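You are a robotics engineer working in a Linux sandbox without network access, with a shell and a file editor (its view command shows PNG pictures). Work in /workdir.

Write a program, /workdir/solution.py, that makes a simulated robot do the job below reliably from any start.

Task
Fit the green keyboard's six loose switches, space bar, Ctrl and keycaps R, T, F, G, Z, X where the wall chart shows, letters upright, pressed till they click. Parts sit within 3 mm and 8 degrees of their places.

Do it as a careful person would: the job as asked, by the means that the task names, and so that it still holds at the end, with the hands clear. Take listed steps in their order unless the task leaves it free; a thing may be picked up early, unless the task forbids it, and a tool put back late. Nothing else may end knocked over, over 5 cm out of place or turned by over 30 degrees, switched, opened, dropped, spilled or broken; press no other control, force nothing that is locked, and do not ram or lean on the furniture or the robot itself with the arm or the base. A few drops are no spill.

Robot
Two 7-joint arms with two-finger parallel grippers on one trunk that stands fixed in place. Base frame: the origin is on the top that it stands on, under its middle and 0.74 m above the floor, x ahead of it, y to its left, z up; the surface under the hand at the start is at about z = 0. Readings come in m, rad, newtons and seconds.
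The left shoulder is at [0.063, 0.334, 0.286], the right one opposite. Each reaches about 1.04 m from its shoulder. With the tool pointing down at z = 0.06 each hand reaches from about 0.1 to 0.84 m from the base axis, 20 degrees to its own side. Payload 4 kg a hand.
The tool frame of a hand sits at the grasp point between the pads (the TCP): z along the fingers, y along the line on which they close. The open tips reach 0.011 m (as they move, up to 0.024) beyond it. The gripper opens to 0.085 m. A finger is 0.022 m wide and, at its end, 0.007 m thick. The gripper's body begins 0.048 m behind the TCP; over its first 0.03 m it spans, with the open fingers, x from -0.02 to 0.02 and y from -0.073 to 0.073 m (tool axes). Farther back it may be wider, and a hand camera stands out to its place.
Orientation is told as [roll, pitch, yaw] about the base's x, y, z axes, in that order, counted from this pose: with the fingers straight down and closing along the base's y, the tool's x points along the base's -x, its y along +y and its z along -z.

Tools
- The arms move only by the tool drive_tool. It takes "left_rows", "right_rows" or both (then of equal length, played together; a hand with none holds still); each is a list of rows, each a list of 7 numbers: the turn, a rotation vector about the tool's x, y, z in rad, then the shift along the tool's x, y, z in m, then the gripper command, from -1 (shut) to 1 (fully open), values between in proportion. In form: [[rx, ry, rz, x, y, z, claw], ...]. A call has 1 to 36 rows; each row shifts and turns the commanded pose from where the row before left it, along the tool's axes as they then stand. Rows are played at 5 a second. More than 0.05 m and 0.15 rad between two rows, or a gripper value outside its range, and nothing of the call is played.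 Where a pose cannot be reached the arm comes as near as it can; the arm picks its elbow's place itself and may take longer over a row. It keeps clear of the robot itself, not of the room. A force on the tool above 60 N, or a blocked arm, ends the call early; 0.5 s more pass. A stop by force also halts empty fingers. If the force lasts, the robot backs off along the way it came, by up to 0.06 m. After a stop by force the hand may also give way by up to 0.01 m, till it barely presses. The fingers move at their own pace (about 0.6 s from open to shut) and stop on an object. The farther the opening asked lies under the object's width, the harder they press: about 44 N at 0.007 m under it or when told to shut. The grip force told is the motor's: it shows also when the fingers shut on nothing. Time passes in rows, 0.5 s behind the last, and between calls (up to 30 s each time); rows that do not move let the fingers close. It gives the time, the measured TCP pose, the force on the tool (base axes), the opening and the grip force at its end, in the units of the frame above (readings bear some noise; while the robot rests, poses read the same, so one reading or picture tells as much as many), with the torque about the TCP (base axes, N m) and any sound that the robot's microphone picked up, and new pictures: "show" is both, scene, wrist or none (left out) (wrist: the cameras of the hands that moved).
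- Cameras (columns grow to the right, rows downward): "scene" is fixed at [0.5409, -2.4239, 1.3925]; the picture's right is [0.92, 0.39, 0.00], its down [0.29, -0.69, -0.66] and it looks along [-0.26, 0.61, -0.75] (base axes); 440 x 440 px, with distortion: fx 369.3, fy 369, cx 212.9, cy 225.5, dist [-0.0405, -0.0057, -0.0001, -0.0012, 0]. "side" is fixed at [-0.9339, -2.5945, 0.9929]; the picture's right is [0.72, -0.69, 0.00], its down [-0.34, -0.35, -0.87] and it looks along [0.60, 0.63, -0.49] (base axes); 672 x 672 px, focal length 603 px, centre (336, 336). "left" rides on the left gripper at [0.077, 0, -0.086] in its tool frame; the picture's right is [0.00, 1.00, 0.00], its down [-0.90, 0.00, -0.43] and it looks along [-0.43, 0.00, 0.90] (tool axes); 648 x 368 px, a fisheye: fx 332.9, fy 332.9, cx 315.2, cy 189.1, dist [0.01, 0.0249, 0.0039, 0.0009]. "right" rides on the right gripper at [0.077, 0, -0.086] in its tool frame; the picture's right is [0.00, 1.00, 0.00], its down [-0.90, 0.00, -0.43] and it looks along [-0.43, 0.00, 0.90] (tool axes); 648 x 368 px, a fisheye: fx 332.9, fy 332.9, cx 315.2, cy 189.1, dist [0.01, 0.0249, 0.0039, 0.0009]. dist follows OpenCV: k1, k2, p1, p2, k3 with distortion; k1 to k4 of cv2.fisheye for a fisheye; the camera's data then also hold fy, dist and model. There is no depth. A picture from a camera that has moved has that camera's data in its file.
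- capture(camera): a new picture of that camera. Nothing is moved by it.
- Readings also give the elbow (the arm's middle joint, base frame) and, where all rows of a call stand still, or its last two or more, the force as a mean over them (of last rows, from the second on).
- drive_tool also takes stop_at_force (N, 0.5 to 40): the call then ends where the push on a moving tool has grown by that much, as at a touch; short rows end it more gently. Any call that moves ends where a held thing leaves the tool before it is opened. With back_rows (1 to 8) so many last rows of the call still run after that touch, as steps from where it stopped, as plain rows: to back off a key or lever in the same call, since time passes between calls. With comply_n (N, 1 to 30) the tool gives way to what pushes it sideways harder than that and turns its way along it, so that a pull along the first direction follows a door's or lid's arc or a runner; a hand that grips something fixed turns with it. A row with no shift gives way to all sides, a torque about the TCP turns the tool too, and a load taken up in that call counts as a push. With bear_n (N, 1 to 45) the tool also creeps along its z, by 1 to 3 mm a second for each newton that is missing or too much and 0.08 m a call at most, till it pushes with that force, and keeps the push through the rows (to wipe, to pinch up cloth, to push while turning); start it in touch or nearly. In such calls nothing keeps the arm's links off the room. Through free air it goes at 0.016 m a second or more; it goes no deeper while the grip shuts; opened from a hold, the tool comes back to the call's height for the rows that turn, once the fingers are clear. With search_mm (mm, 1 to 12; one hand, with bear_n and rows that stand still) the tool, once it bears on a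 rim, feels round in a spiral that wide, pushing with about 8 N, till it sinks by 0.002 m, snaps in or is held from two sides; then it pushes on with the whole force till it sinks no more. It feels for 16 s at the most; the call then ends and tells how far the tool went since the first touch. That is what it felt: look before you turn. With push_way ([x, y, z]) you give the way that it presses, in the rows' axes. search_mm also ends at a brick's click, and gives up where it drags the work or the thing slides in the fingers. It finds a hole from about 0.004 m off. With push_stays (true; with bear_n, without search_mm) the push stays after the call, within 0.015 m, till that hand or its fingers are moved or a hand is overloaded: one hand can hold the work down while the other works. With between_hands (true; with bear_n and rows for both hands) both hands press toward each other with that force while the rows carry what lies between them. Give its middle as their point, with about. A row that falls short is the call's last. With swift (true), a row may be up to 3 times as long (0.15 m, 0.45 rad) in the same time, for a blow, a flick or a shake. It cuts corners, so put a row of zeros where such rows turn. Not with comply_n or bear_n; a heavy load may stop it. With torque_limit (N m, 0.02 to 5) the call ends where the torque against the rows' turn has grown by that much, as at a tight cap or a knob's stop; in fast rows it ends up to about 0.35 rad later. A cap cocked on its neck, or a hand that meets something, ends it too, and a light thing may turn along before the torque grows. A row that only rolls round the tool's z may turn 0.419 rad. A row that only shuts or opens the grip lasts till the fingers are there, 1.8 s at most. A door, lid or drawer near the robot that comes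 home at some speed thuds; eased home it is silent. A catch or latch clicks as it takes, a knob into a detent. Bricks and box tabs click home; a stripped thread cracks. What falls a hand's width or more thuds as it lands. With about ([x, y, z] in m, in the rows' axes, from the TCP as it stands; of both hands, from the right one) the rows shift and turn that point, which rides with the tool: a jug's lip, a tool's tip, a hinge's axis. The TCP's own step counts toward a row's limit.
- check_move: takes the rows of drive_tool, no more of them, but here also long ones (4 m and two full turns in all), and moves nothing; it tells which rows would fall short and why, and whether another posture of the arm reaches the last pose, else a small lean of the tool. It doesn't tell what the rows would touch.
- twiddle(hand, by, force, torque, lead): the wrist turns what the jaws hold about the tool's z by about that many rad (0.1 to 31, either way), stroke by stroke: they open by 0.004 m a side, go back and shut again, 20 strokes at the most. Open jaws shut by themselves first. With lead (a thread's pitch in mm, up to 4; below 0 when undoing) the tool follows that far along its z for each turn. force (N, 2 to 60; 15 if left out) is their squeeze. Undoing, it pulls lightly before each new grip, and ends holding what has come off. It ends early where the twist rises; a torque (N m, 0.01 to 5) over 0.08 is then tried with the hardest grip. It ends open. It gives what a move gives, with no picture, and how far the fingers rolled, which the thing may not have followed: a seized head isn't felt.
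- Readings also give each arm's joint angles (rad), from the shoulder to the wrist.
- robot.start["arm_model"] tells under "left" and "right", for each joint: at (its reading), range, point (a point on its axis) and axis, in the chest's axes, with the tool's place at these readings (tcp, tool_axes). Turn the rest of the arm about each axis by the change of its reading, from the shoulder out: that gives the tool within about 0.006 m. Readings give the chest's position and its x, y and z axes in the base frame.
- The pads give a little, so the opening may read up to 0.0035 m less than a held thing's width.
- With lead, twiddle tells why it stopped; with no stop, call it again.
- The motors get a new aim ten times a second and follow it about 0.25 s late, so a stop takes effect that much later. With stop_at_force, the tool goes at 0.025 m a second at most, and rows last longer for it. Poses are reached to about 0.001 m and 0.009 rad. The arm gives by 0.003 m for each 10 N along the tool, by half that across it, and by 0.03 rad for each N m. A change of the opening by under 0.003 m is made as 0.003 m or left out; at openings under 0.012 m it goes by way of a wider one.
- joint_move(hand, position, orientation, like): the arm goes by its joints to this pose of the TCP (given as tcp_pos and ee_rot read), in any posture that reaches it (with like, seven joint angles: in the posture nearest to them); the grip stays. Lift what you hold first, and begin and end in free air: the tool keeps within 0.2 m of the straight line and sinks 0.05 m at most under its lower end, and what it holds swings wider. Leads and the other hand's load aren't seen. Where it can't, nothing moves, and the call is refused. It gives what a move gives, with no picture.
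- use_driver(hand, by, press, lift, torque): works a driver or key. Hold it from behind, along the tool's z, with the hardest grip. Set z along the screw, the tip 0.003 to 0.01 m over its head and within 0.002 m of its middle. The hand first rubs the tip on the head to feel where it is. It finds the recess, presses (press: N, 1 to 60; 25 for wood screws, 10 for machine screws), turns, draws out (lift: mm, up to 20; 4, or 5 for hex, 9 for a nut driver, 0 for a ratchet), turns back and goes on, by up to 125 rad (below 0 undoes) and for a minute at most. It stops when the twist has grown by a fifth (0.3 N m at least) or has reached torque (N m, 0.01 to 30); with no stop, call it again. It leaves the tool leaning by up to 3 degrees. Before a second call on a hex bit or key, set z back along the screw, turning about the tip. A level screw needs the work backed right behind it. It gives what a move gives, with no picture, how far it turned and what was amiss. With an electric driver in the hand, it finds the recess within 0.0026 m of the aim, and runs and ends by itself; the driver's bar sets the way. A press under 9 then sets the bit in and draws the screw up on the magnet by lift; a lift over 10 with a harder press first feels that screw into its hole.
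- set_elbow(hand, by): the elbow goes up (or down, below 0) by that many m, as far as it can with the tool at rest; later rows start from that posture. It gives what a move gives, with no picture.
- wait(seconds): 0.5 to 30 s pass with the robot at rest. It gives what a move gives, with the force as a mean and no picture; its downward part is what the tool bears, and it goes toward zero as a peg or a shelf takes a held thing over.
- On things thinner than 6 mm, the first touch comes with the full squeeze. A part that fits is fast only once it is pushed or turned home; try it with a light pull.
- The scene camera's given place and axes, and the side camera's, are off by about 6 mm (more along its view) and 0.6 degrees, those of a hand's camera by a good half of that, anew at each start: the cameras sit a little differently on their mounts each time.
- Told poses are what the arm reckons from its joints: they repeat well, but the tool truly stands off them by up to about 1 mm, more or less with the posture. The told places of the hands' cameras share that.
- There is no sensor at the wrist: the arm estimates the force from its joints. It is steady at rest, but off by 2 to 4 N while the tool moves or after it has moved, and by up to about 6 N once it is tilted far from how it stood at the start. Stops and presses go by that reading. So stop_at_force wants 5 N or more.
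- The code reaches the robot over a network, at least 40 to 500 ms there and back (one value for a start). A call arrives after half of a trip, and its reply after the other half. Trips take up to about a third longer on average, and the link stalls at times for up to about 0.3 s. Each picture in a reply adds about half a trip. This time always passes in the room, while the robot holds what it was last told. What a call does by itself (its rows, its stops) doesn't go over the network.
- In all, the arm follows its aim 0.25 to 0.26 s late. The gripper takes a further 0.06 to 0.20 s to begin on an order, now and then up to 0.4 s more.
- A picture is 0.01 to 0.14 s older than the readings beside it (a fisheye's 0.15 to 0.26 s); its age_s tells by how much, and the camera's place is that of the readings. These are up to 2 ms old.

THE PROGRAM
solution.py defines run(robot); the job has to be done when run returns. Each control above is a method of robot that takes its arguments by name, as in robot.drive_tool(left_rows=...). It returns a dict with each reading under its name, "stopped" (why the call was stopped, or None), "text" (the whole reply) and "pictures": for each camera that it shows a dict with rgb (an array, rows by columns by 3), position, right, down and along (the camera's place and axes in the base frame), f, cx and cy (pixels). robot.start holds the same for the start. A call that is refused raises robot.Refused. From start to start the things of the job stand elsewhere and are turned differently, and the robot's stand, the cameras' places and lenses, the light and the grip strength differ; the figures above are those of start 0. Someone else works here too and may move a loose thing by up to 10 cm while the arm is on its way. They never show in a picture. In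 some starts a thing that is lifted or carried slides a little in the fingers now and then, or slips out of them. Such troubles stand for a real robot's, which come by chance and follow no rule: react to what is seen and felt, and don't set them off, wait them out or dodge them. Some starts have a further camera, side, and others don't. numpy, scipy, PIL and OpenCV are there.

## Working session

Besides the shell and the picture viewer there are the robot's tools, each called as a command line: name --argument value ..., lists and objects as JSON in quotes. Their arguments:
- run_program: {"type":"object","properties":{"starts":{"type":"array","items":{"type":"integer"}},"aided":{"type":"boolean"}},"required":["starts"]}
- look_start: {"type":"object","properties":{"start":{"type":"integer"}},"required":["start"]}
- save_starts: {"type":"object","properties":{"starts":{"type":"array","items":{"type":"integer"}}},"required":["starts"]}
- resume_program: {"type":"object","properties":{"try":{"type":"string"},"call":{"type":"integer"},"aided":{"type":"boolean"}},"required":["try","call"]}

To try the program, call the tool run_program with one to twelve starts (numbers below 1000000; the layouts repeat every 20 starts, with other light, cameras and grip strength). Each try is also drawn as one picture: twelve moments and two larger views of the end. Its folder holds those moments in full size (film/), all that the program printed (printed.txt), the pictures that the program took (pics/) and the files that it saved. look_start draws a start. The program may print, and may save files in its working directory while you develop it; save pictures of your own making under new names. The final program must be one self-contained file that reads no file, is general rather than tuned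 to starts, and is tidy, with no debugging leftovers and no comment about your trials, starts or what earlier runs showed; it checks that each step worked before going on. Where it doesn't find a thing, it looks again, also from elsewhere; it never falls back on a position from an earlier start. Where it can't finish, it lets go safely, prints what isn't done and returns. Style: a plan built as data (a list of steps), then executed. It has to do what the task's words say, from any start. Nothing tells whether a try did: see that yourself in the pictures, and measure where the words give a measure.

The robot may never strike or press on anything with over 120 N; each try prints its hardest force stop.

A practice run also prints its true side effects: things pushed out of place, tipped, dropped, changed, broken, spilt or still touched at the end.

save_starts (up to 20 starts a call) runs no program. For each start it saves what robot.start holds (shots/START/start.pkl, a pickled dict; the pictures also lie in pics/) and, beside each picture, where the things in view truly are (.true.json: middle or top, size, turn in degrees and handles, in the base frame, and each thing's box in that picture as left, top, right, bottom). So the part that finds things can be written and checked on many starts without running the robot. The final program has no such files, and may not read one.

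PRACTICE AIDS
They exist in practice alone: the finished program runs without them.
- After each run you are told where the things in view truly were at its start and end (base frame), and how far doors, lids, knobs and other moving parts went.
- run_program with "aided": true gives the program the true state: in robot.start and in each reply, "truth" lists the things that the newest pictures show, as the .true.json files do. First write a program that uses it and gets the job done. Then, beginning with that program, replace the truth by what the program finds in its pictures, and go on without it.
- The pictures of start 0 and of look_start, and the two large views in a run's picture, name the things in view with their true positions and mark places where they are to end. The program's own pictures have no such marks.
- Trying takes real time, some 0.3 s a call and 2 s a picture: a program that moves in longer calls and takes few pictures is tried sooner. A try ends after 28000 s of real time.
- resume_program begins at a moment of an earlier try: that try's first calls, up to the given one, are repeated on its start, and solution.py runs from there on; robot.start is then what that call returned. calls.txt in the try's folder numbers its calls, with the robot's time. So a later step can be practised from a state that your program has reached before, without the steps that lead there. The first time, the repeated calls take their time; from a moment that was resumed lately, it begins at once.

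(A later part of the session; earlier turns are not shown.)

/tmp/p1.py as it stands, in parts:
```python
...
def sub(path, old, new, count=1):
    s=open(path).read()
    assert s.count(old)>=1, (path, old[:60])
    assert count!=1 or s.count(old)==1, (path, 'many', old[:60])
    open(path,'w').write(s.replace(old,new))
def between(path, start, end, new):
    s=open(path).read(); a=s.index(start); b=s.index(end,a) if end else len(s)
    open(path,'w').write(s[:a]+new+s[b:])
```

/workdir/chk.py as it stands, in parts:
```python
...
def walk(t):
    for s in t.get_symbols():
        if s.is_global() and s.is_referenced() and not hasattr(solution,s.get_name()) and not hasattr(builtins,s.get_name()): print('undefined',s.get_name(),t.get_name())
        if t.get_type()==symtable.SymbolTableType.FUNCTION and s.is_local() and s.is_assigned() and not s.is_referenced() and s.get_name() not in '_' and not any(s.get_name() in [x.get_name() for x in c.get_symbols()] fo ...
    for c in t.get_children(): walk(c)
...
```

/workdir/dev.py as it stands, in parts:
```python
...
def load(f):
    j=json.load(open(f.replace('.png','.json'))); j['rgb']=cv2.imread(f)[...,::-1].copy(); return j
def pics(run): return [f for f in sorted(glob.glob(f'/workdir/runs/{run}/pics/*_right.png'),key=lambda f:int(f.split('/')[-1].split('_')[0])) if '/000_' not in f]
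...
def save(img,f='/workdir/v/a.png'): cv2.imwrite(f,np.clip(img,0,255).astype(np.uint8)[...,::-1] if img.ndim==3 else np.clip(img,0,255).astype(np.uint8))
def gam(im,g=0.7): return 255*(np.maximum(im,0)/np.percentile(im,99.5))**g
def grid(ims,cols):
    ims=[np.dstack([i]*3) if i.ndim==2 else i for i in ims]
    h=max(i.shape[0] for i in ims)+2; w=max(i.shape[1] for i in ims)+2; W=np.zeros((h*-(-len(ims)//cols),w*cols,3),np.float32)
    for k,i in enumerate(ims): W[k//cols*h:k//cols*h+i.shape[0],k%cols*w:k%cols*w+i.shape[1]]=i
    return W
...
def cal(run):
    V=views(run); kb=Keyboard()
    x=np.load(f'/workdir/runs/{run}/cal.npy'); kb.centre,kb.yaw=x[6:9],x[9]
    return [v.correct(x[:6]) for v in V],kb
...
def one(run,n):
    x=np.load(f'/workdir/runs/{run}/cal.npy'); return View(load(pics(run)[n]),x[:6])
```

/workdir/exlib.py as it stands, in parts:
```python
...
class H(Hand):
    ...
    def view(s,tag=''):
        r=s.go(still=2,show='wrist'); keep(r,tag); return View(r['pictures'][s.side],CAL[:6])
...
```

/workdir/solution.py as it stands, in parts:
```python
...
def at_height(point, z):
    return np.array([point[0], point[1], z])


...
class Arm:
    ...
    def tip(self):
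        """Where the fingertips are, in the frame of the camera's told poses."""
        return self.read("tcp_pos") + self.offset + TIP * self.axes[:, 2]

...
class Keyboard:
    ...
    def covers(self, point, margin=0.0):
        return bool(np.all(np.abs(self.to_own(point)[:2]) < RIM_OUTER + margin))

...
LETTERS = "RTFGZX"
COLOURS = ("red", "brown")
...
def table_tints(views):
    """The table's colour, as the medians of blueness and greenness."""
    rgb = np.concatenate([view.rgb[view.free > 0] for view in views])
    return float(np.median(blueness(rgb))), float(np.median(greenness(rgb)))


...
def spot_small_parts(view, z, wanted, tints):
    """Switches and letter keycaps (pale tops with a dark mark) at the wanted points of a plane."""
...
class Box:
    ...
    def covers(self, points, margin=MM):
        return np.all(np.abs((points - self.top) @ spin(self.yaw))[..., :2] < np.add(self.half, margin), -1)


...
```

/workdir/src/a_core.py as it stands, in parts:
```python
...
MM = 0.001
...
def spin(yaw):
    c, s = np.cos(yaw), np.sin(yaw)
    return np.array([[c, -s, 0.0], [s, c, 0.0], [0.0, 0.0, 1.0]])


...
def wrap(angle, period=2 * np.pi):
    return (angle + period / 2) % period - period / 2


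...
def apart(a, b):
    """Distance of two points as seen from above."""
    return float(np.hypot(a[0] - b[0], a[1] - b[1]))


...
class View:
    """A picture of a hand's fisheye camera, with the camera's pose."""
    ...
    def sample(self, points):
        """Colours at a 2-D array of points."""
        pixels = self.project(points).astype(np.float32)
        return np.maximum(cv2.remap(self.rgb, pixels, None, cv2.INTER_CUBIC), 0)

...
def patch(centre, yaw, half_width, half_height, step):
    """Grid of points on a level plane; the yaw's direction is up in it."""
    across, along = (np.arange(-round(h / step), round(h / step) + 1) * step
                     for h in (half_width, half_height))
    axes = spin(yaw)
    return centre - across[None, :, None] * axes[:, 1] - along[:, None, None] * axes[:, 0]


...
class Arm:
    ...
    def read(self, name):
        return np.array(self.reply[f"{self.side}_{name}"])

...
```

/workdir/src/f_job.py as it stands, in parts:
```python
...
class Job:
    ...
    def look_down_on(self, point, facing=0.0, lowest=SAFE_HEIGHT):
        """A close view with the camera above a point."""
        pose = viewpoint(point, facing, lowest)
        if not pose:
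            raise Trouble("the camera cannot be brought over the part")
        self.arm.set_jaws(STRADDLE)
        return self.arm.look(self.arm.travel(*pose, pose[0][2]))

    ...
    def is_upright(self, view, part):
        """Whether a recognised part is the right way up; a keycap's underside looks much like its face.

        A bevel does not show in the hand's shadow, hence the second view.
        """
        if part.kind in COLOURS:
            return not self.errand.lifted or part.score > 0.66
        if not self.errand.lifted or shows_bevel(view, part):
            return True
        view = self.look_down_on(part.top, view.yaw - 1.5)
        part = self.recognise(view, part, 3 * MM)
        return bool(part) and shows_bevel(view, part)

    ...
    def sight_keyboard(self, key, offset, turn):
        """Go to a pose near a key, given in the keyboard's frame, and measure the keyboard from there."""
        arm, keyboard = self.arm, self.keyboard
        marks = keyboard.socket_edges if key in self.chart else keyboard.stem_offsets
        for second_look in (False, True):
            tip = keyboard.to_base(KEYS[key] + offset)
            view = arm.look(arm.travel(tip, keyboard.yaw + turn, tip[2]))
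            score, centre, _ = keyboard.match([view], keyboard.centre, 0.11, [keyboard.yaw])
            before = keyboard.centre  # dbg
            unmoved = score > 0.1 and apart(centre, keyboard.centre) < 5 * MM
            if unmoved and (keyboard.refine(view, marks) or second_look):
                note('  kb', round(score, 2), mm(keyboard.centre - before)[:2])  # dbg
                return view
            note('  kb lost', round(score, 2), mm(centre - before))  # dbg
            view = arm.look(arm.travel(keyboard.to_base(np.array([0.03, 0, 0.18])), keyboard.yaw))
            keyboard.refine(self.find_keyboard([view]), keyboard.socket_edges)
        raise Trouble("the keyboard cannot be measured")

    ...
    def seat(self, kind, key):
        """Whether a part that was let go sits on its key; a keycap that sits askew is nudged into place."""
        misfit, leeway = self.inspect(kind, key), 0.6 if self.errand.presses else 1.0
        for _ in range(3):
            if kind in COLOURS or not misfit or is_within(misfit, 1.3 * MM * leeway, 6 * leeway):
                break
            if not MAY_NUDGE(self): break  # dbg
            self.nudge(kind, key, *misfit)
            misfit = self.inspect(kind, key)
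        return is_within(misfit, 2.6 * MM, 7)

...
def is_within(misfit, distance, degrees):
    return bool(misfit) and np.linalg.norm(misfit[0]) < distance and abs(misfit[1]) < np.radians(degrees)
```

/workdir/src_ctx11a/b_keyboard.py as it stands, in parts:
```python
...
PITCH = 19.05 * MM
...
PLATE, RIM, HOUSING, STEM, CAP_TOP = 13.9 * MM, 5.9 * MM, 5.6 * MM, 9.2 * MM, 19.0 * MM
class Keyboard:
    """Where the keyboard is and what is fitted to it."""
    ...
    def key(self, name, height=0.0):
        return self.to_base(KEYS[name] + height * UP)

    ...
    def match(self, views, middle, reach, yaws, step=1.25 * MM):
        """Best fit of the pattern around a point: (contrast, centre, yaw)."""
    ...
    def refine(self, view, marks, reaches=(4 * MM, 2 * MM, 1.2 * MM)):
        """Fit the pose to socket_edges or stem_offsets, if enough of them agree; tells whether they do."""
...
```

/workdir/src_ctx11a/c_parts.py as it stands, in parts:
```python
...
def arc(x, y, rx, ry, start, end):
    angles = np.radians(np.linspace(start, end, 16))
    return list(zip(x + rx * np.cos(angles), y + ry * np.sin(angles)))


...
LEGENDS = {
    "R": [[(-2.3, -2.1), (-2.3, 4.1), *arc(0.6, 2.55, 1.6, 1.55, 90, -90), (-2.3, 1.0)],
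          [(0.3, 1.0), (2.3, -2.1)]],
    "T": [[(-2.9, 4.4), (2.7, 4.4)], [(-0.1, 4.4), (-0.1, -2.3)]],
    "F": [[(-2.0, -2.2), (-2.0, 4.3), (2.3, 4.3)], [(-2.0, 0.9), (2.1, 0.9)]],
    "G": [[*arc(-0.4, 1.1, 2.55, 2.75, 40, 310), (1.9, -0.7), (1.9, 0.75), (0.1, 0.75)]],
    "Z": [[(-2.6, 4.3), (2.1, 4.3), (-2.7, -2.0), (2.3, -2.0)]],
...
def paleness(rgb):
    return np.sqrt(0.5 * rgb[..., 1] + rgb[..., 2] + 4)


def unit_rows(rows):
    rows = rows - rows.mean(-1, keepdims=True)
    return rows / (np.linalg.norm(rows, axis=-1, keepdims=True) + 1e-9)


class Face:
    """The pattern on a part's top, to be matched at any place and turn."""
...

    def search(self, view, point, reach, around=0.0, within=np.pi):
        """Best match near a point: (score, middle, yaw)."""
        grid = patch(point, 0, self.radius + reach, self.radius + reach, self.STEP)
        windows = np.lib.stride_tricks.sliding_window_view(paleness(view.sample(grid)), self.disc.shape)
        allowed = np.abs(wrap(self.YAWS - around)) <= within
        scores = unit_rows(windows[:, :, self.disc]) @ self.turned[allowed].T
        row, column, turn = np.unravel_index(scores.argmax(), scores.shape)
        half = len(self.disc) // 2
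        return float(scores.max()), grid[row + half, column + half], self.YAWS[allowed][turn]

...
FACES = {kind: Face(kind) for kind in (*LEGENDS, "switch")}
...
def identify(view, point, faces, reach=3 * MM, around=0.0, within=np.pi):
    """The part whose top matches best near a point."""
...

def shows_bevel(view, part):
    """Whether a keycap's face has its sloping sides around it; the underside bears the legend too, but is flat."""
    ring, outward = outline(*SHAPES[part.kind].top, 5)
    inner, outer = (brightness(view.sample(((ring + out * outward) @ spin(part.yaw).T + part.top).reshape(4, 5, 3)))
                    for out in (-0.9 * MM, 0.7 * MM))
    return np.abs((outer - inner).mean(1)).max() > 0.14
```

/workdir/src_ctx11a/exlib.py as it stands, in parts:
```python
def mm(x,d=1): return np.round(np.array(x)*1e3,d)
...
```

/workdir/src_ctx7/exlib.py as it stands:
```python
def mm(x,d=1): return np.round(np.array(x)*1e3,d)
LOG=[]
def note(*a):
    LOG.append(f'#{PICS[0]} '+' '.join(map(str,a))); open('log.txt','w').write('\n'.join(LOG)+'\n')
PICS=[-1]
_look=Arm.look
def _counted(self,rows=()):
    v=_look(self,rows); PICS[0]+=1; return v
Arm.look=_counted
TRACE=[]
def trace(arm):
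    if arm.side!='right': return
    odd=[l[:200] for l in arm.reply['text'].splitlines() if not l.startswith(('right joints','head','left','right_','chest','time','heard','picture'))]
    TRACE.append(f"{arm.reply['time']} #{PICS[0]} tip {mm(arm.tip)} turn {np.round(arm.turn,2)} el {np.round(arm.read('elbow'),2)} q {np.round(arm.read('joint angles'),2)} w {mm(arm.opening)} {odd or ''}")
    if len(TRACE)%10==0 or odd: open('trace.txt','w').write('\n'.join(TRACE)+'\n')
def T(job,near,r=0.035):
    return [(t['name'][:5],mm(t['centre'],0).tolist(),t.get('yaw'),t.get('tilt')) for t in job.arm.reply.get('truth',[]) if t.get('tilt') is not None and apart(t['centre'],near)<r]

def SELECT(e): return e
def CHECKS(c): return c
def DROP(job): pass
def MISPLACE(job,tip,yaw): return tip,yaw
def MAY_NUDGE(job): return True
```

```bash
cd /workdir; cat > /tmp/v3.py <<'E'
import re,glob
for f in sorted(glob.glob('/workdir/runs/03[01]_*/log.txt')):
    L=open(f).read().splitlines()
    d={}
    for l in L:
        m=re.search(r"on key \('(\w+)', ([\d.]+), \[(.*?), (.*?)\], (.*?)\)",l)
        if m and m[1] not in('red','brown'): d.setdefault(m[1],[]).append((float(m[3]),float(m[4]),float(m[5])))
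    print(f.split('/')[-2], 'nudges',sum('nudge' in l for l in L), {k:v for k,v in d.items() if max(abs(x[2]) for x in v)>2.5 or max(abs(x[0])+abs(x[1]) for x in v)>1.9})
E
python /tmp/v3.py; grep -h -B1 -A3 " nudge " runs/02[5-9]_*/log.txt runs/03*/log.txt | grep -v " kb " | cut -c1-120 | head -60
```

```text
030_start103 nudges 0 {}
030_start107 nudges 0 {'G': [(-0.2, -0.4, -4.3)]}
030_start112 nudges 0 {}
030_start114 nudges 0 {'G': [(-0.4, -0.3, -2.8)]}
030_start115 nudges 0 {'G': [(-0.3, -0.3, -4.2)]}
030_start116 nudges 0 {}
030_start151 nudges 0 {'R': [(-0.3, -0.4, -3.0)]}
030_start160 nudges 0 {}
030_start161 nudges 0 {}
030_start162 nudges 1 {'R': [(-0.7, 1.9, 1.5), (0.0, -0.4, 0.7)]}
030_start163 nudges 0 {'F': [(0.0, 0.2, 2.7)]}
030_start178 nudges 1 {'R': [(-0.3, -0.3, -6.3), (-0.3, 0.0, -3.0)], 'G': [(-0.4, -0.3, -3.5)]}
031_start166 nudges 1 {'R': [(0.1, 0.3, 8.0), (-0.1, -0.5, 3.3), (-0.3, -0.1, 3.7)]}
031_start167 nudges 0 {}
031_start168 nudges 0 {'G': [(0.1, -0.3, 0.7), (-0.4, -0.1, -2.9)]}
031_start169 nudges 0 {'G': [(0.3, -0.1, -1.0), (-0.2, -0.1, -4.9)]}
031_start170 nudges 0 {'G': [(-0.5, -0.3, -3.4), (-0.4, -0.1, -6.1)], 'Z': [(-0.2, -0.1, -1.6), (-0.3, -0.1, -2.9)]}
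031_start171 nudges 0 {'G': [(-0.1, -0.4, -1.6), (-0.3, -0.1, -5.6)]}
031_start172 nudges 0 {'G': [(-0.1, -0.3, -2.4), (-0.3, -0.0, -4.6)], 'X': [(-0.2, -0.3, -3.6), (-0.2, 0.1, -3.8)]}
031_start173 nudges 0 {}
031_start174 nudges 1 {'R': [(0.7, 1.8, -0.3), (0.0, -0.4, 1.0), (-0.3, -0.0, 0.8)], 'G': [(-0.5, -0.3, 0.0), (-0.3, -0.1, -3.7)]}
031_start175 nudges 1 {'R': [(0.3, 2.3, 0.5), (-0.4, -0.4, 2.7), (-0.4, -0.1, 2.8)], 'Z': [(-0.3, -0.3, 4.6), (-0.4, 0.1, 4.6)], 'G': [(0.2, 0.1, -4.2), (-0.3, 0.0, -4.6)]}
031_start176 nudges 0 {'G': [(-0.1, -0.2, -3.7), (-0.3, -0.2, -0.6)]}
031_start177 nudges 0 {'G': [(-0.0, -0.4, -2.0), (-0.1, -0.2, -3.4)]}
#98   on key ('G', 0.91, [-0.5, 0.1], -4.3)
#98   nudge [ 0.5 -0.  -0.2] [ 0.1 -2.9 -0.6]
#99   on key ('G', 0.91, [-0.4, -0.3], 8.0)
#99   nudge [ 0.3  0.  -0.1] [-0.9 -1.5  0.8]
#100   on key ('G', 0.91, [-0.4, -0.1], -6.7)
#100   nudge [-0.4 -0.   0. ] [-0.7 -1.4  1.2]
#101   on key ('G', 0.91, [0.0, 0.0], -1.9)
#101   press heard: snap [(16.5, 4.6), (16.3, 10.7), (16.1, 14.2), (15.1, 17.2)]
--
#111   on key ('G', 0.87, [-0.5, -0.3], -4.5)
#111   nudge [ 0.4 -0.6  0.1] [-1.1 -0.4  2.5]
#112   on key ('G', 0.88, [-0.1, -0.7], 7.6)
#112   nudge [ 0.8 -0.5 -0. ] [-0.8 -0.3  1.7]
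#113   on key ('G', 0.89, [0.0, -0.4], -7.3)
#113   nudge [ 0.  -0.3 -0. ] [ 0.5 -1.5  2.4]
#114   on key ('G', 0.89, [-0.3, -0.5], 1.4)
#114   press heard: snap [(16.7, 8.8), (16.6, 12.8), (16.4, 16.1), (15.5, 19.1)]
--
#92   on key ('G', 0.9, [0.1, -0.2], -5.0)
#92   nudge [ 0.1 -0.2 -0.5] [-0.3  0.6  0.7]
#93   on key ('G', 0.9, [-0.2, 0.0], 5.1)
#93   nudge [ 0.1  0.1 -0.4] [-1.1 -1.3  0.3]
#94   on key ('G', 0.9, [-0.3, -0.1], -5.5)
#94   nudge [-0.8  0.7  0.4] [ 0.2  0.5 -0.8]
#95   on key ('G', 0.9, [-0.5, -0.4], 4.2)
#95   press heard: snap [(16.4, 6.1), (16.2, 9.6), (16.1, 12.6), (15.3, 15.5)]
--
#34   on key ('R', 0.86, [-0.4, -0.7], 4.4)
#34   nudge [ 0.4 -0.1 -0.1] [-1.3 -0.6  0.6]
#35   on key ('R', 0.87, [0.2, -0.4], 0.9)
#35   press  [(15.1, 0.0), (15.1, 7.7), (15.0, 11.8), (14.9, 15.3), (14.9, 19.0), (15.0, 22.8)]
--
#36   on key ('R', 0.86, [-0.2, -1.9], 1.8)
#36   nudge [ 1.  -0.3  0.2] [-1.   0.8 -0.6]
#37   on key ('R', 0.86, [-0.5, -1.9], 0.9)
#37   nudge [0.4 0.6 0.3] [-0.8  0.5 -2.2]
#38   on key None
#39  astray [239.4 147.9  32.3] None [('lette', [240.0, 142.0, 26.0], 95.0, 143)]
--
#49   on key ('R', 0.87, [0.6, 0.8], 4.2)
#49   nudge [-0.1  0.4 -0.3] [-0.2  2.7  0.6]
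#50   on key ('R', 0.86, [-0.1, -0.8], 1.2)
#50   nudge [ 0.  -0.1  0.2] [-0.8  1.1  0. ]
#51   on key ('R', 0.87, [-0.3, -1.1], -0.2)
#51   nudge [-0.1 -0.4 -0.4] [ 1.3 -0.3  0.5]
#52   on key None
#52 TROUBLE it does not sit on its key [293.3 151.7  47.6] 
--
#19   on key ('R', 0.94, [1.8, -1.5], 1.2)
#19   nudge [0.2 0.4 0.1] [-2.   3.2  0. ]
#20   on key ('R', 0.94, [-0.5, 0.2], -0.7)
#20   press heard: snap [(16.5, 2.4), (16.3, 7.6), (16.1, 11.0), (15.2, 13.3)]
--
#26   on key ('T', 0.96, [1.2, 2.3], 1.3)
#26   nudge [0.4 0.4 0. ] [-1.7  0.7  0.5]
#27   on key ('T', 0.96, [-0.1, 0.2], -0.1)
#27   press heard: snap [(16.8, 3.2), (16.6, 8.1), (16.4, 11.7), (15.3, 14.7)]
--
#30   on key ('F', 0.93, [1.5, -1.1], -2.5)
#30   nudge [ 0.2 -0.  -0.1] [-1.9 -1.1  1.4]
```

```bash
cd /workdir; cat > /tmp/v4.py <<'E'
from dev import *
import re,pickle
out=[];ims=[]
for f in sorted(glob.glob('/workdir/runs/031_*/log.txt')):
    run=f.split('/')[-2]
    x=np.load(f'/workdir/runs/{run}/cal.npy'); kb=Keyboard(); kb.centre,kb.yaw=x[6:9],x[9]
    kb.sockets-= {'0','-','=','Back','O','Home'}; kb.caps|={'Space','Ctrl',*'RTFGZX'}
    P=pics(run)
    v=View(load(P[-3]),x[:6])
    _,kb.centre,_=kb.match([v],kb.centre,0.008,[kb.yaw]); ok=kb.refine(v,kb.stem_offsets)
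    row=[]
    for k in 'RTFGZX':
        p=identify(v,kb.key(k,CAP_TOP),[k],4*MM,kb.yaw,0.6)
        row.append(f'{k} {np.degrees(wrap(p.yaw-kb.yaw)):5.1f}')
        if k=='G':
            out.append((run,p,kb.yaw,P[-3],x[:6]))
            ims.append(gam(v.sample(patch(p.top,kb.yaw,0.011,0.011,0.0001))))
    print(run,ok,*row)
m=np.mean(ims,0); ims.append(m)
o=m.copy()
for s in LEGENDS['G']: cv2.polylines(o,[np.int32(np.rint(np.array(s)*[10,-10]))+110],False,(255,0,0),1)
ims.append(o)
save(grid(ims,5))
pickle.dump([(r,p.top,p.yaw,y,f,e) for r,p,y,f,e in out],open('/tmp/g.pkl','wb'))
E
python /tmp/v4.py
```

```text
031_start166 True R   2.9 T   0.6 F   0.7 G  -1.4 Z  -1.0 X   0.0
031_start167 True R   1.6 T  -1.0 F   1.0 G  -0.0 Z   0.0 X   2.4
031_start168 True R   0.7 T  -0.4 F  -0.7 G  -2.8 Z  -1.0 X  -0.4
031_start169 True R  -1.0 T  -0.7 F   0.6 G  -4.7 Z  -0.6 X  -1.5
031_start170 True R   1.3 T   0.4 F   1.3 G  -6.1 Z  -2.1 X  -0.0
031_start171 True R   0.9 T  -0.7 F   1.4 G  -5.7 Z  -0.6 X  -0.1
031_start172 True R   0.0 T  -0.7 F   1.1 G  -4.7 Z  -0.3 X  -3.6
031_start173 True R   0.9 T   0.5 F   0.5 G  -1.8 Z  -1.0 X  -0.2
031_start174 True R   1.4 T  -0.2 F   0.8 G  -3.4 Z  -1.4 X  -0.6
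031_start175 True R   2.8 T  -0.7 F   1.0 G  -4.5 Z   4.8 X  -0.8
031_start176 True R   0.8 T  -0.9 F   1.6 G  -0.7 Z  -1.2 X   0.5
031_start177 True R  -0.0 T  -0.5 F   0.6 G  -3.3 Z  -0.9 X  -0.3
```

View /workdir/v/a.png

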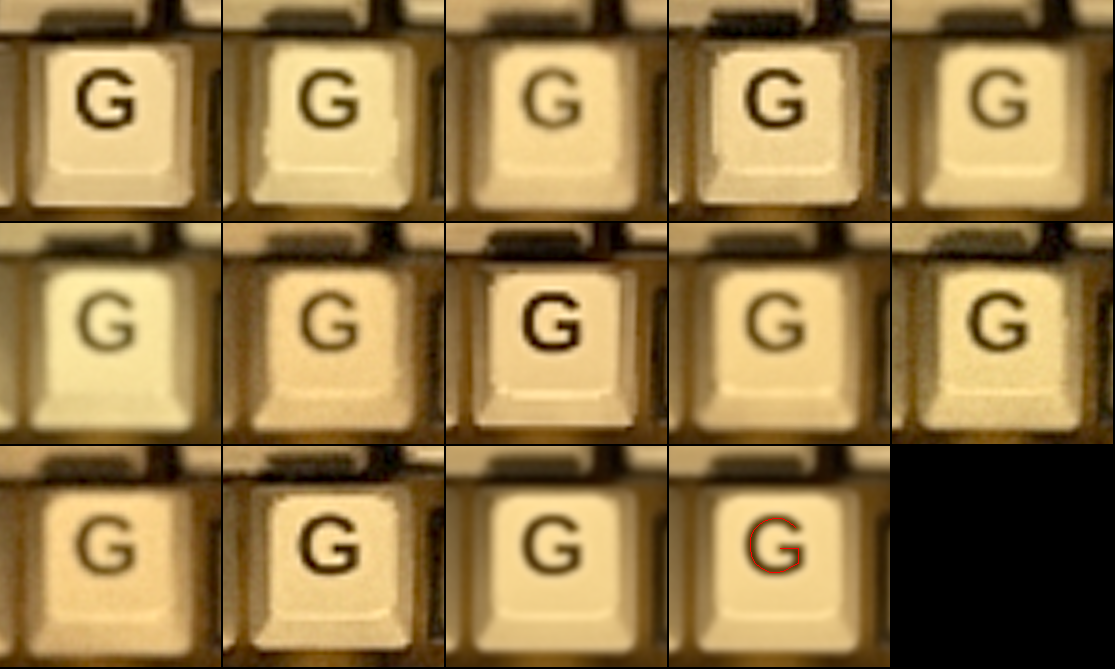

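```bash
cd /workdir; cat > /tmp/v5.py <<'E'
from dev import *
import pickle
from scipy.optimize import minimize
D=pickle.load(open('/tmp/g.pkl','rb'))
V=[View(load(f),e) for *_,f,e in D]
face=FACES['G']
obs=np.array([unit_rows(paleness(v.sample((d[1]+face.points@spin(d[3]).T)[None]))[0].astype(float)) for v,d in zip(V,D)])
def strokes(x): return [[*arc(x[0],x[1],x[2],x[3],x[4]*20,x[5]*20),(x[6],x[7]),(x[6],x[8]),(x[9],x[8])]]
def draw(x,w):
    d=np.zeros((201,201),np.uint8)
    for s in strokes(x): cv2.polylines(d,[np.int32(np.rint((np.array(s)*[10,-10]+100)*16))],False,255,w,cv2.LINE_AA,4)
    d=cv2.GaussianBlur(-d.astype(np.float32),(0,0),4)
    return unit_rows(ndimage.map_coordinates(d,100-face.points[:,:2].T/(0.1*MM),order=1))
x0=np.array([-0.4,1.1,2.55,2.75,2,15.5,1.9,-0.7,0.75,0.1])
print((obs@draw(x0,11)).mean())
for w in (9,11):
    r=minimize(lambda x:-(obs@draw(x,w)).mean(),x0,method='Powell',options=dict(xtol=1e-2,ftol=1e-5))
    x=r.x; print(w,-r.fun,x.round(2),x[4]*20,x[5]*20)
    LEGENDS['G']=strokes(x); FACES['G']=Face('G')
    ps=[identify(v,d[1],['G'],4*MM,d[3],0.6) for v,d in zip(V,D)]
    print([round(float(np.degrees(wrap(p.yaw-d[3]))),1) for p,d in zip(ps,D)],np.mean([p.score for p in ps]),mm(np.mean([p.top-d[1] for p,d in zip(ps,D)],0),2))
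E
python /tmp/v5.py
```

```text
0.9113023735489465
9 0.9425622966896884 [-0.35  1.13  2.58  2.66  1.96 14.6   1.9  -0.78  0.71  0.41] 39.19475245849473 292.0572714557211
[3.1, 2.9, -0.4, -0.2, -2.0, -2.2, -1.5, 2.7, 1.0, -1.5, 3.8, 1.5] 0.9249125865377225 [-0. -0.  0.]
11 0.9217371199517732 [-0.36  1.13  2.57  2.66  2.04 14.79  1.87 -0.75  0.7   0.52] 40.83263066598836 295.7668445915264
[1.9, 2.0, -1.4, -2.4, -2.7, -3.3, -2.8, 1.7, -0.7, -2.7, 2.9, 0.6] 0.927997071541027 [0.   0.02 0.  ]
```

```bash
cd /workdir; grep -h -B4 -A4 "TROUBLE something is in" runs/031_start{168,171,174,176}/log.txt | cut -c1-170; grep -h " in2 " runs/031_*/log.txt | awk '{print}' | cut -c1-90 | head -50
```

```text
#48  pick R turn 0.0 clear -0.9 [-2.3 -1.  -3.2]
#48  drag [-90.   0.  -4.] clear [0.9 3.1] [ 3.  -6.9 -2.4] [7.  0.2 0. ] [ 0.2 -5.  -3.2]
#49   in [0.2 0.  0.1] [-0.   0.1 -0. ] 2.3
#49   in2 [ 1.2  1.2 -2.1] 16.8 [-0.6 -0.1  5.9]
#49 TROUBLE something is in the fingers' way [348.3 251.9  12.6] 
#49 == R R 1 580.2
#50  seen R ('R', 0.95)
#50  pick R turn 0.0 clear -2.0 [ 0.   0.  -4.2]
#50  drag [-90.   0.  -4.] clear [1.3 3.1] [ 0.6 -2.4 -2.4] [3.  0.1 0. ] [ 0.1 -2.5 -3.2]
--
#58  pick F turn 0.0 clear -0.9 [ 0.   0.  -3.2]
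#58  drag [ 0.  0. -4.] clear [1.3 3.8] [ 2.5  0.5 -2.4] [0.3 4.  0. ] [ 2.5 -0.2 -4.2]
#59   in [-0.2 -0.2 -0.2] [-0.3  0.7  0.1] 0.6
#59   in2 [-0.4  1.3 -1.9] 17.2 [-1.1 -2.1  4.6]
#59 TROUBLE something is in the fingers' way [337.2 200.1  11.1] 
#59 == F F 1 793.0
#60  seen F ('F', 0.97)
#60  pick F turn -0.0 clear 1.3 [ 5.   0.2 -4.2]
#61   in [ 0.1 -0.1 -0.2] [0.  0.4 0.4] 1.3
--
#78  pick X turn 0.0 clear -0.9 [ 0.   0.  -3.2]
#78  drag [-90.   0.   4.] clear [1.3 3.4] [ 0.1  0.  -2.4] [-4.   0.1  0. ] [ 0.   0.  -4.2]
#79   in [ 0.4 -0.2 -0.1] [-0.7  0.1 -0.1] 1.3
#79   in2 [ 0.4  0.7 -2.3] 17.6 [-1.7 -0.5  7.2]
#79 TROUBLE something is in the fingers' way [410.8  98.4  11.6] 
#79 == X X 1 884.8
#80  seen X ('X', 0.96)
#80  pick X turn 0.0 clear -0.9 [ 0.   0.  -3.2]
#80  drag [-90.   0.   4.] clear [1.3 3.7] [ 0.1  0.  -2.4] [-4.   0.2  0. ] [ 0.   0.  -4.2]
--
#50  pick R turn -0.0 clear -0.9 [-2.3 -0.9 -3.2]
#50  drag [-90.   0.  -4.] clear [0.8 3.1] [ 2.7 -7.  -2.4] [ 7. -0.  0.] [-0.  -5.  -3.2]
#51   in [ 0.4 -0.2  0.3] [ 0.1 -0.  -0. ] 0.0
#51   in2 [ 0.5  0.8 -2.1] 16.8 [-0.5  1.8  8.4]
#51 TROUBLE something is in the fingers' way [347.4 202.   12.8] 
#51 == R R 1 623.1
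#52  seen R ('R', 0.94)
#52  pick R turn -0.0 clear -1.8 [ 0.   0.  -4.2]
#52  drag [-90.   0.  -4.] clear [1.3 3.1] [ 0.5 -2.4 -2.4] [ 3. -0.  0.] [-0.  -2.5 -3.2]
#66   in2 [ 0.1 -0.5  0.3] 16.9 [-0.1  0.9 -1.3]
#76   in2 [0.2 0.2 0.3] 16.9 [0.9 2.7 0.4]
#80   in2 [ 0.5 -0.5  0.6] 16.9 [-0.1  0.7 -2.9]
#105   in2 [-0.1 -0.3  0.5] 16.9 [-0.2  1.5  0. ]
#54   in2 [ 0.6 -0.1  0.5] 16.7 [ 0.2 -2.   0.1]
#63   in2 [ 0.1 -0.4  0.9] 16.7 [-1.6 -1.  -1. ]
#67   in2 [-0.1 -0.3 -0. ] 16.7 [ 0.5 -0.2 -0.2]
#75   in2 [-0.   0.5  0.2] 16.7 [-2.   0.2  1.1]
#49   in2 [ 1.2  1.2 -2.1] 16.8 [-0.6 -0.1  5.9]
#51   in2 [-0.1 -0.5  0.7] 17.2 [-0.1 -0.1  2.7]
#61   in2 [-0.2  0.6  0.4] 16.8 [1.3 0.3 2.4]
#65   in2 [-0.1 -0.5  0.5] 16.8 [ 1.5 -0.4  3. ]
#73   in2 [-0.  -0.3 -0. ] 16.8 [ 0.2 -0.1  3. ]
#49   in2 [ 0.1 -0.   0.3] 16.7 [1.1 3.1 0.5]
#58   in2 [0.4 0.3 0.2] 16.7 [-0.1  1.3  1.7]
#62   in2 [-0.1  0.2  0.4] 16.7 [-0.8  1.2 -0.4]
#73   in2 [-0.3  0.4  0.7] 16.7 [1.2 1.6 0.3]
#78   in2 [-0.   0.5  0. ] 16.8 [-2.7 -1.1 -1.4]
#87   in2 [0.2 0.2 1.1] 16.8 [-2.1  0.2  2.1]
#91   in2 [0.7 0.2 0. ] 16.8 [-3.8 -0.1  0. ]
#99   in2 [-0.5 -0.   0.3] 16.8 [-3.9  1.   0.2]
#50   in2 [ 0.3 -0.3  0.1] 16.8 [-0.5 -0.3  0. ]
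#59   in2 [-0.4  1.3 -1.9] 17.2 [-1.1 -2.1  4.6]
#65   in2 [-0.3 -0.2  1. ] 16.8 [-0.2 -0.8  0.5]
#76   in2 [0.4 0.4 0.9] 16.8 [-0.5 -2.1  0.5]
#55   in2 [0.3 0.1 0.4] 16.9 [1.7 0.  1.1]
#65   in2 [ 0.4 -0.2  1. ] 16.9 [2.1 0.3 1.6]
#69   in2 [-0.5 -0.2  0.1] 16.9 [ 1.9 -0.1  1.5]
#82   in2 [-0.1 -0.4  0.5] 16.9 [2.2 1.8 0.3]
#54   in2 [-0.1 -0.   0.4] 16.8 [-0.5 -1.8 -2.5]
#63   in2 [-0.3  0.  -0.1] 16.8 [ 0.1 -0.2 -0.9]
#67   in2 [-0.1 -0.   0.4] 16.8 [0.5 0.3 0.4]
#75   in2 [ 0.6 -0.3  0.6] 16.8 [-0.5  1.1 -0.3]
#51   in2 [ 0.4 -0.   0.2] 16.6 [-0.3  0.3 -0.3]
#62   in2 [0.2 0.3 0.7] 16.6 [-2.4 -0.5  2.7]
#66   in2 [-0.   0.2  0.1] 16.6 [-1.4 -1.   1.1]
#79   in2 [ 0.4  0.7 -2.3] 17.6 [-1.7 -0.5  7.2]
#81   in2 [0.2 0.4 0.3] 17.3 [-2.2 -1.2  2.7]
#87   in2 [-0.3  0.1 -0.1] 16.8 [ 1.  0. -1.]
#98   in2 [-0.1  0.1  0.5] 16.8 [ 1.4 -0.4  0. ]
#102   in2 [-0.5 -0.5  0.6] 16.8 [1.3 0.  0.5]
#149   in2 [ 0.4 -0.3  0.6] 16.8 [1.9 1.  0.6]
#51   in2 [ 0.5  0.8 -2.1] 16.8 [-0.5  1.8  8.4]
#53   in2 [ 0.3 -0.6  0.2] 17.3 [0.8 1.2 1.8]
#63   in2 [-0.3 -0.3  0.4] 16.8 [-0.4  0.6  1.8]
#67   in2 [-0.6 -0.3  0.1] 16.8 [1.7 1.5 1.2]
#78   in2 [ 0.1 -0.6  0.2] 16.8 [1.  1.4 3.4]
#84   in2 [-0.4  0.2 -0. ] 16.8 [ 0.8 -1.9  0.3]
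#94   in2 [-0.2 -0.4 -0.1] 16.8 [ 0.3 -2.4  1.6]
#98   in2 [0.1 0.3 0.8] 16.8 [ 0.  -1.7  1.1]
```

```bash
cd /workdir; cat /tmp/p1.py; cat > /tmp/e12.py <<'E'
exec(open('/tmp/p1.py').read())
c,f='src/c_parts.py','src/f_job.py'
sub(c,'''    "G": [[*arc(-0.4, 1.1, 2.55, 2.75, 40, 310), (1.9, -0.7), (1.9, 0.75), (0.1, 0.75)]],''',
      '''    "G": [[*arc(-0.35, 1.15, 2.55, 2.65, 40, 295), (1.9, -0.75), (1.9, 0.7), (0.5, 0.7)]],''')
sub(c,'''    def search(self, view, point, reach, around=0.0, within=np.pi):
        """Best match near a point: (score, middle, yaw)."""
        grid = patch(point, 0, self.radius + reach, self.radius + reach, self.STEP)
''','''    def search(self, view, point, reach, around=0.0, within=np.pi, mirrored=False):
        """Best match near a point: (score, middle, yaw)."""
        grid = patch(point, 0, self.radius + reach, self.radius + reach, self.STEP)[:, ::-1 if mirrored else 1]
''')
sub(c,'''def shows_bevel(view, part):
    """Whether a keycap's face has its sloping sides around it; the underside bears the legend too, but is flat."""
''','''def is_mirrored(view, part):
    """Whether a keycap's legend is seen mirrored, as on its underside."""
    plain, mirrored = (FACES[part.kind].search(view, part.top, 3 * MM, mirrored=flag)[0] for flag in (False, True))
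    return mirrored > plain + 0.05


def shows_bevel(view, part):
    """Whether a keycap's face has its sloping sides around it; the underside is flat."""
''')
sub(f,'''        if not self.errand.lifted or shows_bevel(view, part):
            return True
''','''        if part.kind in LEGENDS and is_mirrored(view, part):
            return False
        if not self.errand.lifted or shows_bevel(view, part):
            return True
''')
sub(f,'''            before = keyboard.centre  # dbg
            unmoved =''','''            if apart(centre, keyboard.centre) < 1.25 * PITCH:      # a part of it looks much the same one key farther
                score_here, here, _ = keyboard.match([view], keyboard.centre, 5 * MM, [keyboard.yaw])
                centre = here if score_here > 0.88 * score else centre
            before = keyboard.centre  # dbg
            unmoved =''')
sub(f,"is_within(misfit, 1.3 * MM * leeway, 6 * leeway)","is_within(misfit, 1.3 * MM * leeway, 5 * leeway)")
E
python /tmp/e12.py; grep -n "score_here" -B6 -A12 src/f_job.py
```

```text
import re
def sub(path, old, new, count=1):
    s=open(path).read()
    assert s.count(old)>=1, (path, old[:60])
    assert count!=1 or s.count(old)==1, (path, 'many', old[:60])
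    open(path,'w').write(s.replace(old,new))
def between(path, start, end, new):
    s=open(path).read(); a=s.index(start); b=s.index(end,a) if end else len(s)
    open(path,'w').write(s[:a]+new+s[b:])
594-        marks = keyboard.socket_edges if key in self.chart else keyboard.stem_offsets
595-        for second_look in (False, True):
596-            tip = keyboard.to_base(KEYS[key] + offset)
597-            view = arm.look(arm.travel(tip, keyboard.yaw + turn, tip[2]))
598-            score, centre, _ = keyboard.match([view], keyboard.centre, 0.11, [keyboard.yaw])
599-            if apart(centre, keyboard.centre) < 1.25 * PITCH:      # a part of it looks much the same one key farther
600:                score_here, here, _ = keyboard.match([view], keyboard.centre, 5 * MM, [keyboard.yaw])
601:                centre = here if score_here > 0.88 * score else centre
602-            before = keyboard.centre  # dbg
603-            unmoved = score > 0.1 and apart(centre, keyboard.centre) < 5 * MM
604-            if unmoved and (keyboard.refine(view, marks) or second_look):
605-                note('  kb', round(score, 2), mm(keyboard.centre - before)[:2])  # dbg
606-                return view
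607-            note('  kb lost', round(score, 2), mm(centre - before))  # dbg
608-            view = arm.look(arm.travel(keyboard.to_base(np.array([0.03, 0, 0.18])), keyboard.yaw))
609-            keyboard.refine(self.find_keyboard([view]), keyboard.socket_edges)
610-        raise Trouble("the keyboard cannot be measured")
611-
612-    def measure_hold(self, view):
613-        """Where a view shows the part in the jaws, and how far it falls short of showing it well."""
```

```bash
cd /workdir; cat > /tmp/e13.py <<'E'
exec(open('/tmp/p1.py').read())
f='src/f_job.py'
between(f,'''        if part.kind in COLOURS:
            return not self.errand.lifted or part.score > 0.66''','''        view = self.look_down_on(part.top, view.yaw - 1.5)''','''        if not self.errand.lifted:
            return True
        if part.kind in COLOURS:
            return part.score > 0.66
        if part.kind in LEGENDS and is_mirrored(view, part):
            return False
        if shows_bevel(view, part):
            return True
''')
sub(f,'''            if apart(centre, keyboard.centre) < 1.25 * PITCH:      # a part of it looks much the same one key farther
''','''            if apart(centre, keyboard.centre) < 1.25 * PITCH:      # up close, it looks much the same one key farther
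''')
E
python /tmp/e13.py; cat > /tmp/v6.py <<'E'
from dev import *
from multiprocessing import Pool
def work(run):
    x=np.load(f'/workdir/runs/{run}/cal.npy'); kb=Keyboard(); kb.centre,kb.yaw=x[6:9],x[9]
    P=pics(run); V=[View(load(f),x[:6]) for f in P[1:5]]; tints=table_tints(V); out=[]
    for f in P[40:75]:
        v=View(load(f),x[:6])
        if v.tip[2]<0.045 or v.tip[0]<0.38: continue
        for p in spot_small_parts(v,13.6*MM,lambda q: not kb.covers(q) and apart(q,v.place)<0.05,tints):
            if p.kind in LETTERS:
                a,b=(FACES[p.kind].search(v,p.top,3*MM,mirrored=m)[0] for m in (False,True)); out.append((p.kind,p.score,b-a))
    return out
R=sum(Pool(6).map(work,[f'031_start{n}' for n in range(166,178)]),[])
for k in LETTERS:
    a=np.array([r[1:] for r in R if r[0]==k]); print(k,len(a),'score',a[:,0].min().round(2),np.median(a[:,0]).round(2),'mirror excess',a[:,1].max().round(3),np.median(a[:,1]).round(3))
for n in (137,139,142):
    v=one('031_start175',n); p=identify(v,np.array([376.5,42.4,9.6])*MM,['G'],4*MM); print(p.score,is_mirrored(v,p))
E
python /tmp/v6.py; sh mk.sh final; python chk.py; wc -l solution.py
```

```text
R 11 score 0.92 0.94 mirror excess -0.108 -0.117
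T 19 score 0.94 0.96 mirror excess -0.012 -0.023
F 16 score 0.94 0.95 mirror excess -0.344 -0.383
G 8 score 0.91 0.94 mirror excess -0.152 -0.163
Z 15 score 0.94 0.96 mirror excess -0.293 -0.311
X 11 score 0.93 0.95 mirror excess -0.013 -0.019
0.8644815514977835 True
0.8653520648960121 True
0.8244409609703235 True
undefined kind top
unused whole patterns
unused ring socket_edges
unused eye fit_outline
unused colour chart_marks
unused key tints
unused paper tints
unused wall tray_boxes
unused z relief
unused total relief
unused shade slopes
unused grid find_lumps
unused cost grasp_yaws
[1109] 2027
2027 solution.py
```

```bash
cd /workdir; sed -n 1109p solution.py; cat > /tmp/u.py <<'E'
import ast,re
s=open('/workdir/solution.py').read(); t=ast.parse(s)
names=set()
for n in ast.walk(t):
    if isinstance(n,(ast.FunctionDef,ast.ClassDef)): names.add(n.name)
    if isinstance(n,ast.Attribute) and isinstance(n.ctx,ast.Store): names.add(n.attr)
for n in t.body:
    if isinstance(n,ast.Assign):
        for x in ast.walk(n.targets[0]):
            if isinstance(x,ast.Name): names.add(x.id)
    if isinstance(n,(ast.Import,ast.ImportFrom)):
        for a in n.names: names.add(a.asname or a.name)
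print([n for n in sorted(names) if len(re.findall(r'\b'+n+r'\b',s))<2])
print([ (i+1,l) for i,l in enumerate(s.splitlines()) if re.search(r'note\(|dbg|truth|open\(|np\.save|np\.load|\bmm\(|trial|start [0-9]|run [0-9]',l)])
E
python /tmp/u.py; grep -n "#" solution.py | grep -v "# ---" | cut -c1-170
```

```text
    levels, coarse = np.arange(-3, 52, 1.5) * MM, patch(at_height(middle, 15 * MM), 0, half_width, half_height, 4.8 * MM)
['__str__', 'run']
[]
21:TIP = 24 * MM                                # fingertips beyond the TCP, jaws nearly shut
22:WRIST = 0.334                                # from the wrist to the fingertips
23:SHOULDER = np.array([0.063, -0.334, 0.286])  # the right one
24:REACH = (0.258, 0.715)                       # of the wrist from the shoulder, with the elbow free of its stops
25:OPEN_PLACE = np.array([0.42, -0.18, 0.1])    # where the right hand can turn every way
26:SAFE_HEIGHT = 50 * MM                        # of the fingertips; whatever they hold clears the keycaps
165:        self.offset, self.looks = np.zeros(3), 0      # from the told TCP to the camera's idea of it
264:            with suppress(Trouble):          # a stem that gives way stops the call
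402:# Heights: of the plate over the table, and of the rest over the plate.
555:# Strokes of the legends in mm from the middle of a keycap's top: to the right, upward.
579:    depth: float                             # from top to foot
580:    height: float                            # from top to what it stands on
581:    grip: tuple = ()                         # least and most that the fingers reach down its side
629:        size = 201                           # the drawing has ten pixels to the mm
854:SWATCHES = {"red": (-3.17, 7.5), "brown": (-4.1, 7.5)}      # the legend, in key widths
910:# A finger's underside: how far out from the pad's face, how far up from the tip.
914:ENOUGH_ROOM = 0.8 * MM                       # between the fingers and anything else
915:LEANS = (-0.45, 0.85)                        # most that the hand leans near the table, to the camera's side and back
995:    top: np.ndarray                          # of the part
996:    width: float                             # of the part between the jaws
997:    opening: float                           # on the way in
1184:    if kind != "Space":                      # what goes on into the next window is something longer
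1202:TABLE_PLACES = ((0.41, -0.2), (0.25, -0.2))  # of the fingertips, to see the table to the right of the keyboard
1206:EMPTY_SOCKETS = np.array([0, -0.09, 0])      # their middle, in the keyboard's frame
1207:# Over the empty sockets: the fingertips' place, and their yaw.
1210:OVERHEAD = np.array([55 * MM, 0, 0])         # from a point to the fingertips, with the camera above the point
1211:# From there to the places from which a fallen part is sought; wider than the hand's shadow.
1213:# Where the shut fingers press, in mm from a key's middle, to stay off its neighbours.
1215:STRADDLE = 6 * MM                            # an opening that clears a switch's stem and bears on its housing
1249:    place: np.ndarray = None                 # where it was last, while it is not known to stand upright
1250:    groped: list = field(default_factory=list)        # places at which it was believed to have fallen
1251:    quarters: list = field(default_factory=list)      # turns of the hand that it has been grasped with
1262:        self.loose, self.trays = [], []      # parts that stand upright on the table or in a tray; the trays
1263:        self.overview, self.own_boxes = [], []            # the table as first seen; the job's things on it then
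1264:        self.tray_leeway = 42 * MM           # by how much a tray may still be slid
1265:        self.lost_at = {}                    # by kind, where a part was last sought
1267:        self.taken_at = None                 # the grasp with which the jaws took what they hold
1555:        if arm.tip[2] > entry.tip[2] + 0.2 * MM:      # resting on the wall, the fingers would drag it along
1638:        forward = bearing(spot) - 1.25       # the yaw at which the wrist can lean farthest
1639:        onward = forward - np.pi / 2         # where a roll leaves the side that lay below
1649:            if kind in COLOURS:              # on its side it shows its pale top; on its head it is tipped sideways
1776:            if apart(centre, keyboard.centre) < 1.25 * PITCH:      # up close, it looks much the same one key farther
1817:            # A keycap that has slid down looks as if it had slid away from the slanted camera; meet it half way.
1861:            # A switch that meets the plate early hangs lower in the jaws, so is farther from the slanted camera.
1976:PATIENCE = 3500                              # seconds, after which no step is tried a second time
```

```bash
cd /workdir; cat > /tmp/e14.py <<'E'
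exec(open('/tmp/p1.py').read())
sub('src/e_strays.py','''    levels, coarse = np.arange(-3, 52, 1.5) * MM, patch(at_height(middle, 15 * MM), 0, half_width, half_height, 4.8 * MM)
''','''    levels = np.arange(-3, 52, 1.5) * MM
    coarse = patch(at_height(middle, 15 * MM), 0, half_width, half_height, 4.8 * MM)
''')
E
python /tmp/e14.py; sh mk.sh final; python chk.py | tail -1; rm -rf src_ctx12a; cp -r src src_ctx12a; cp solution.py /workdir/src_ctx12a/final_solution.txt; md5sum solution.py
```

```text
[] 2028
55a57451eb39a8b4c567c1e121a2ea99  solution.py
```

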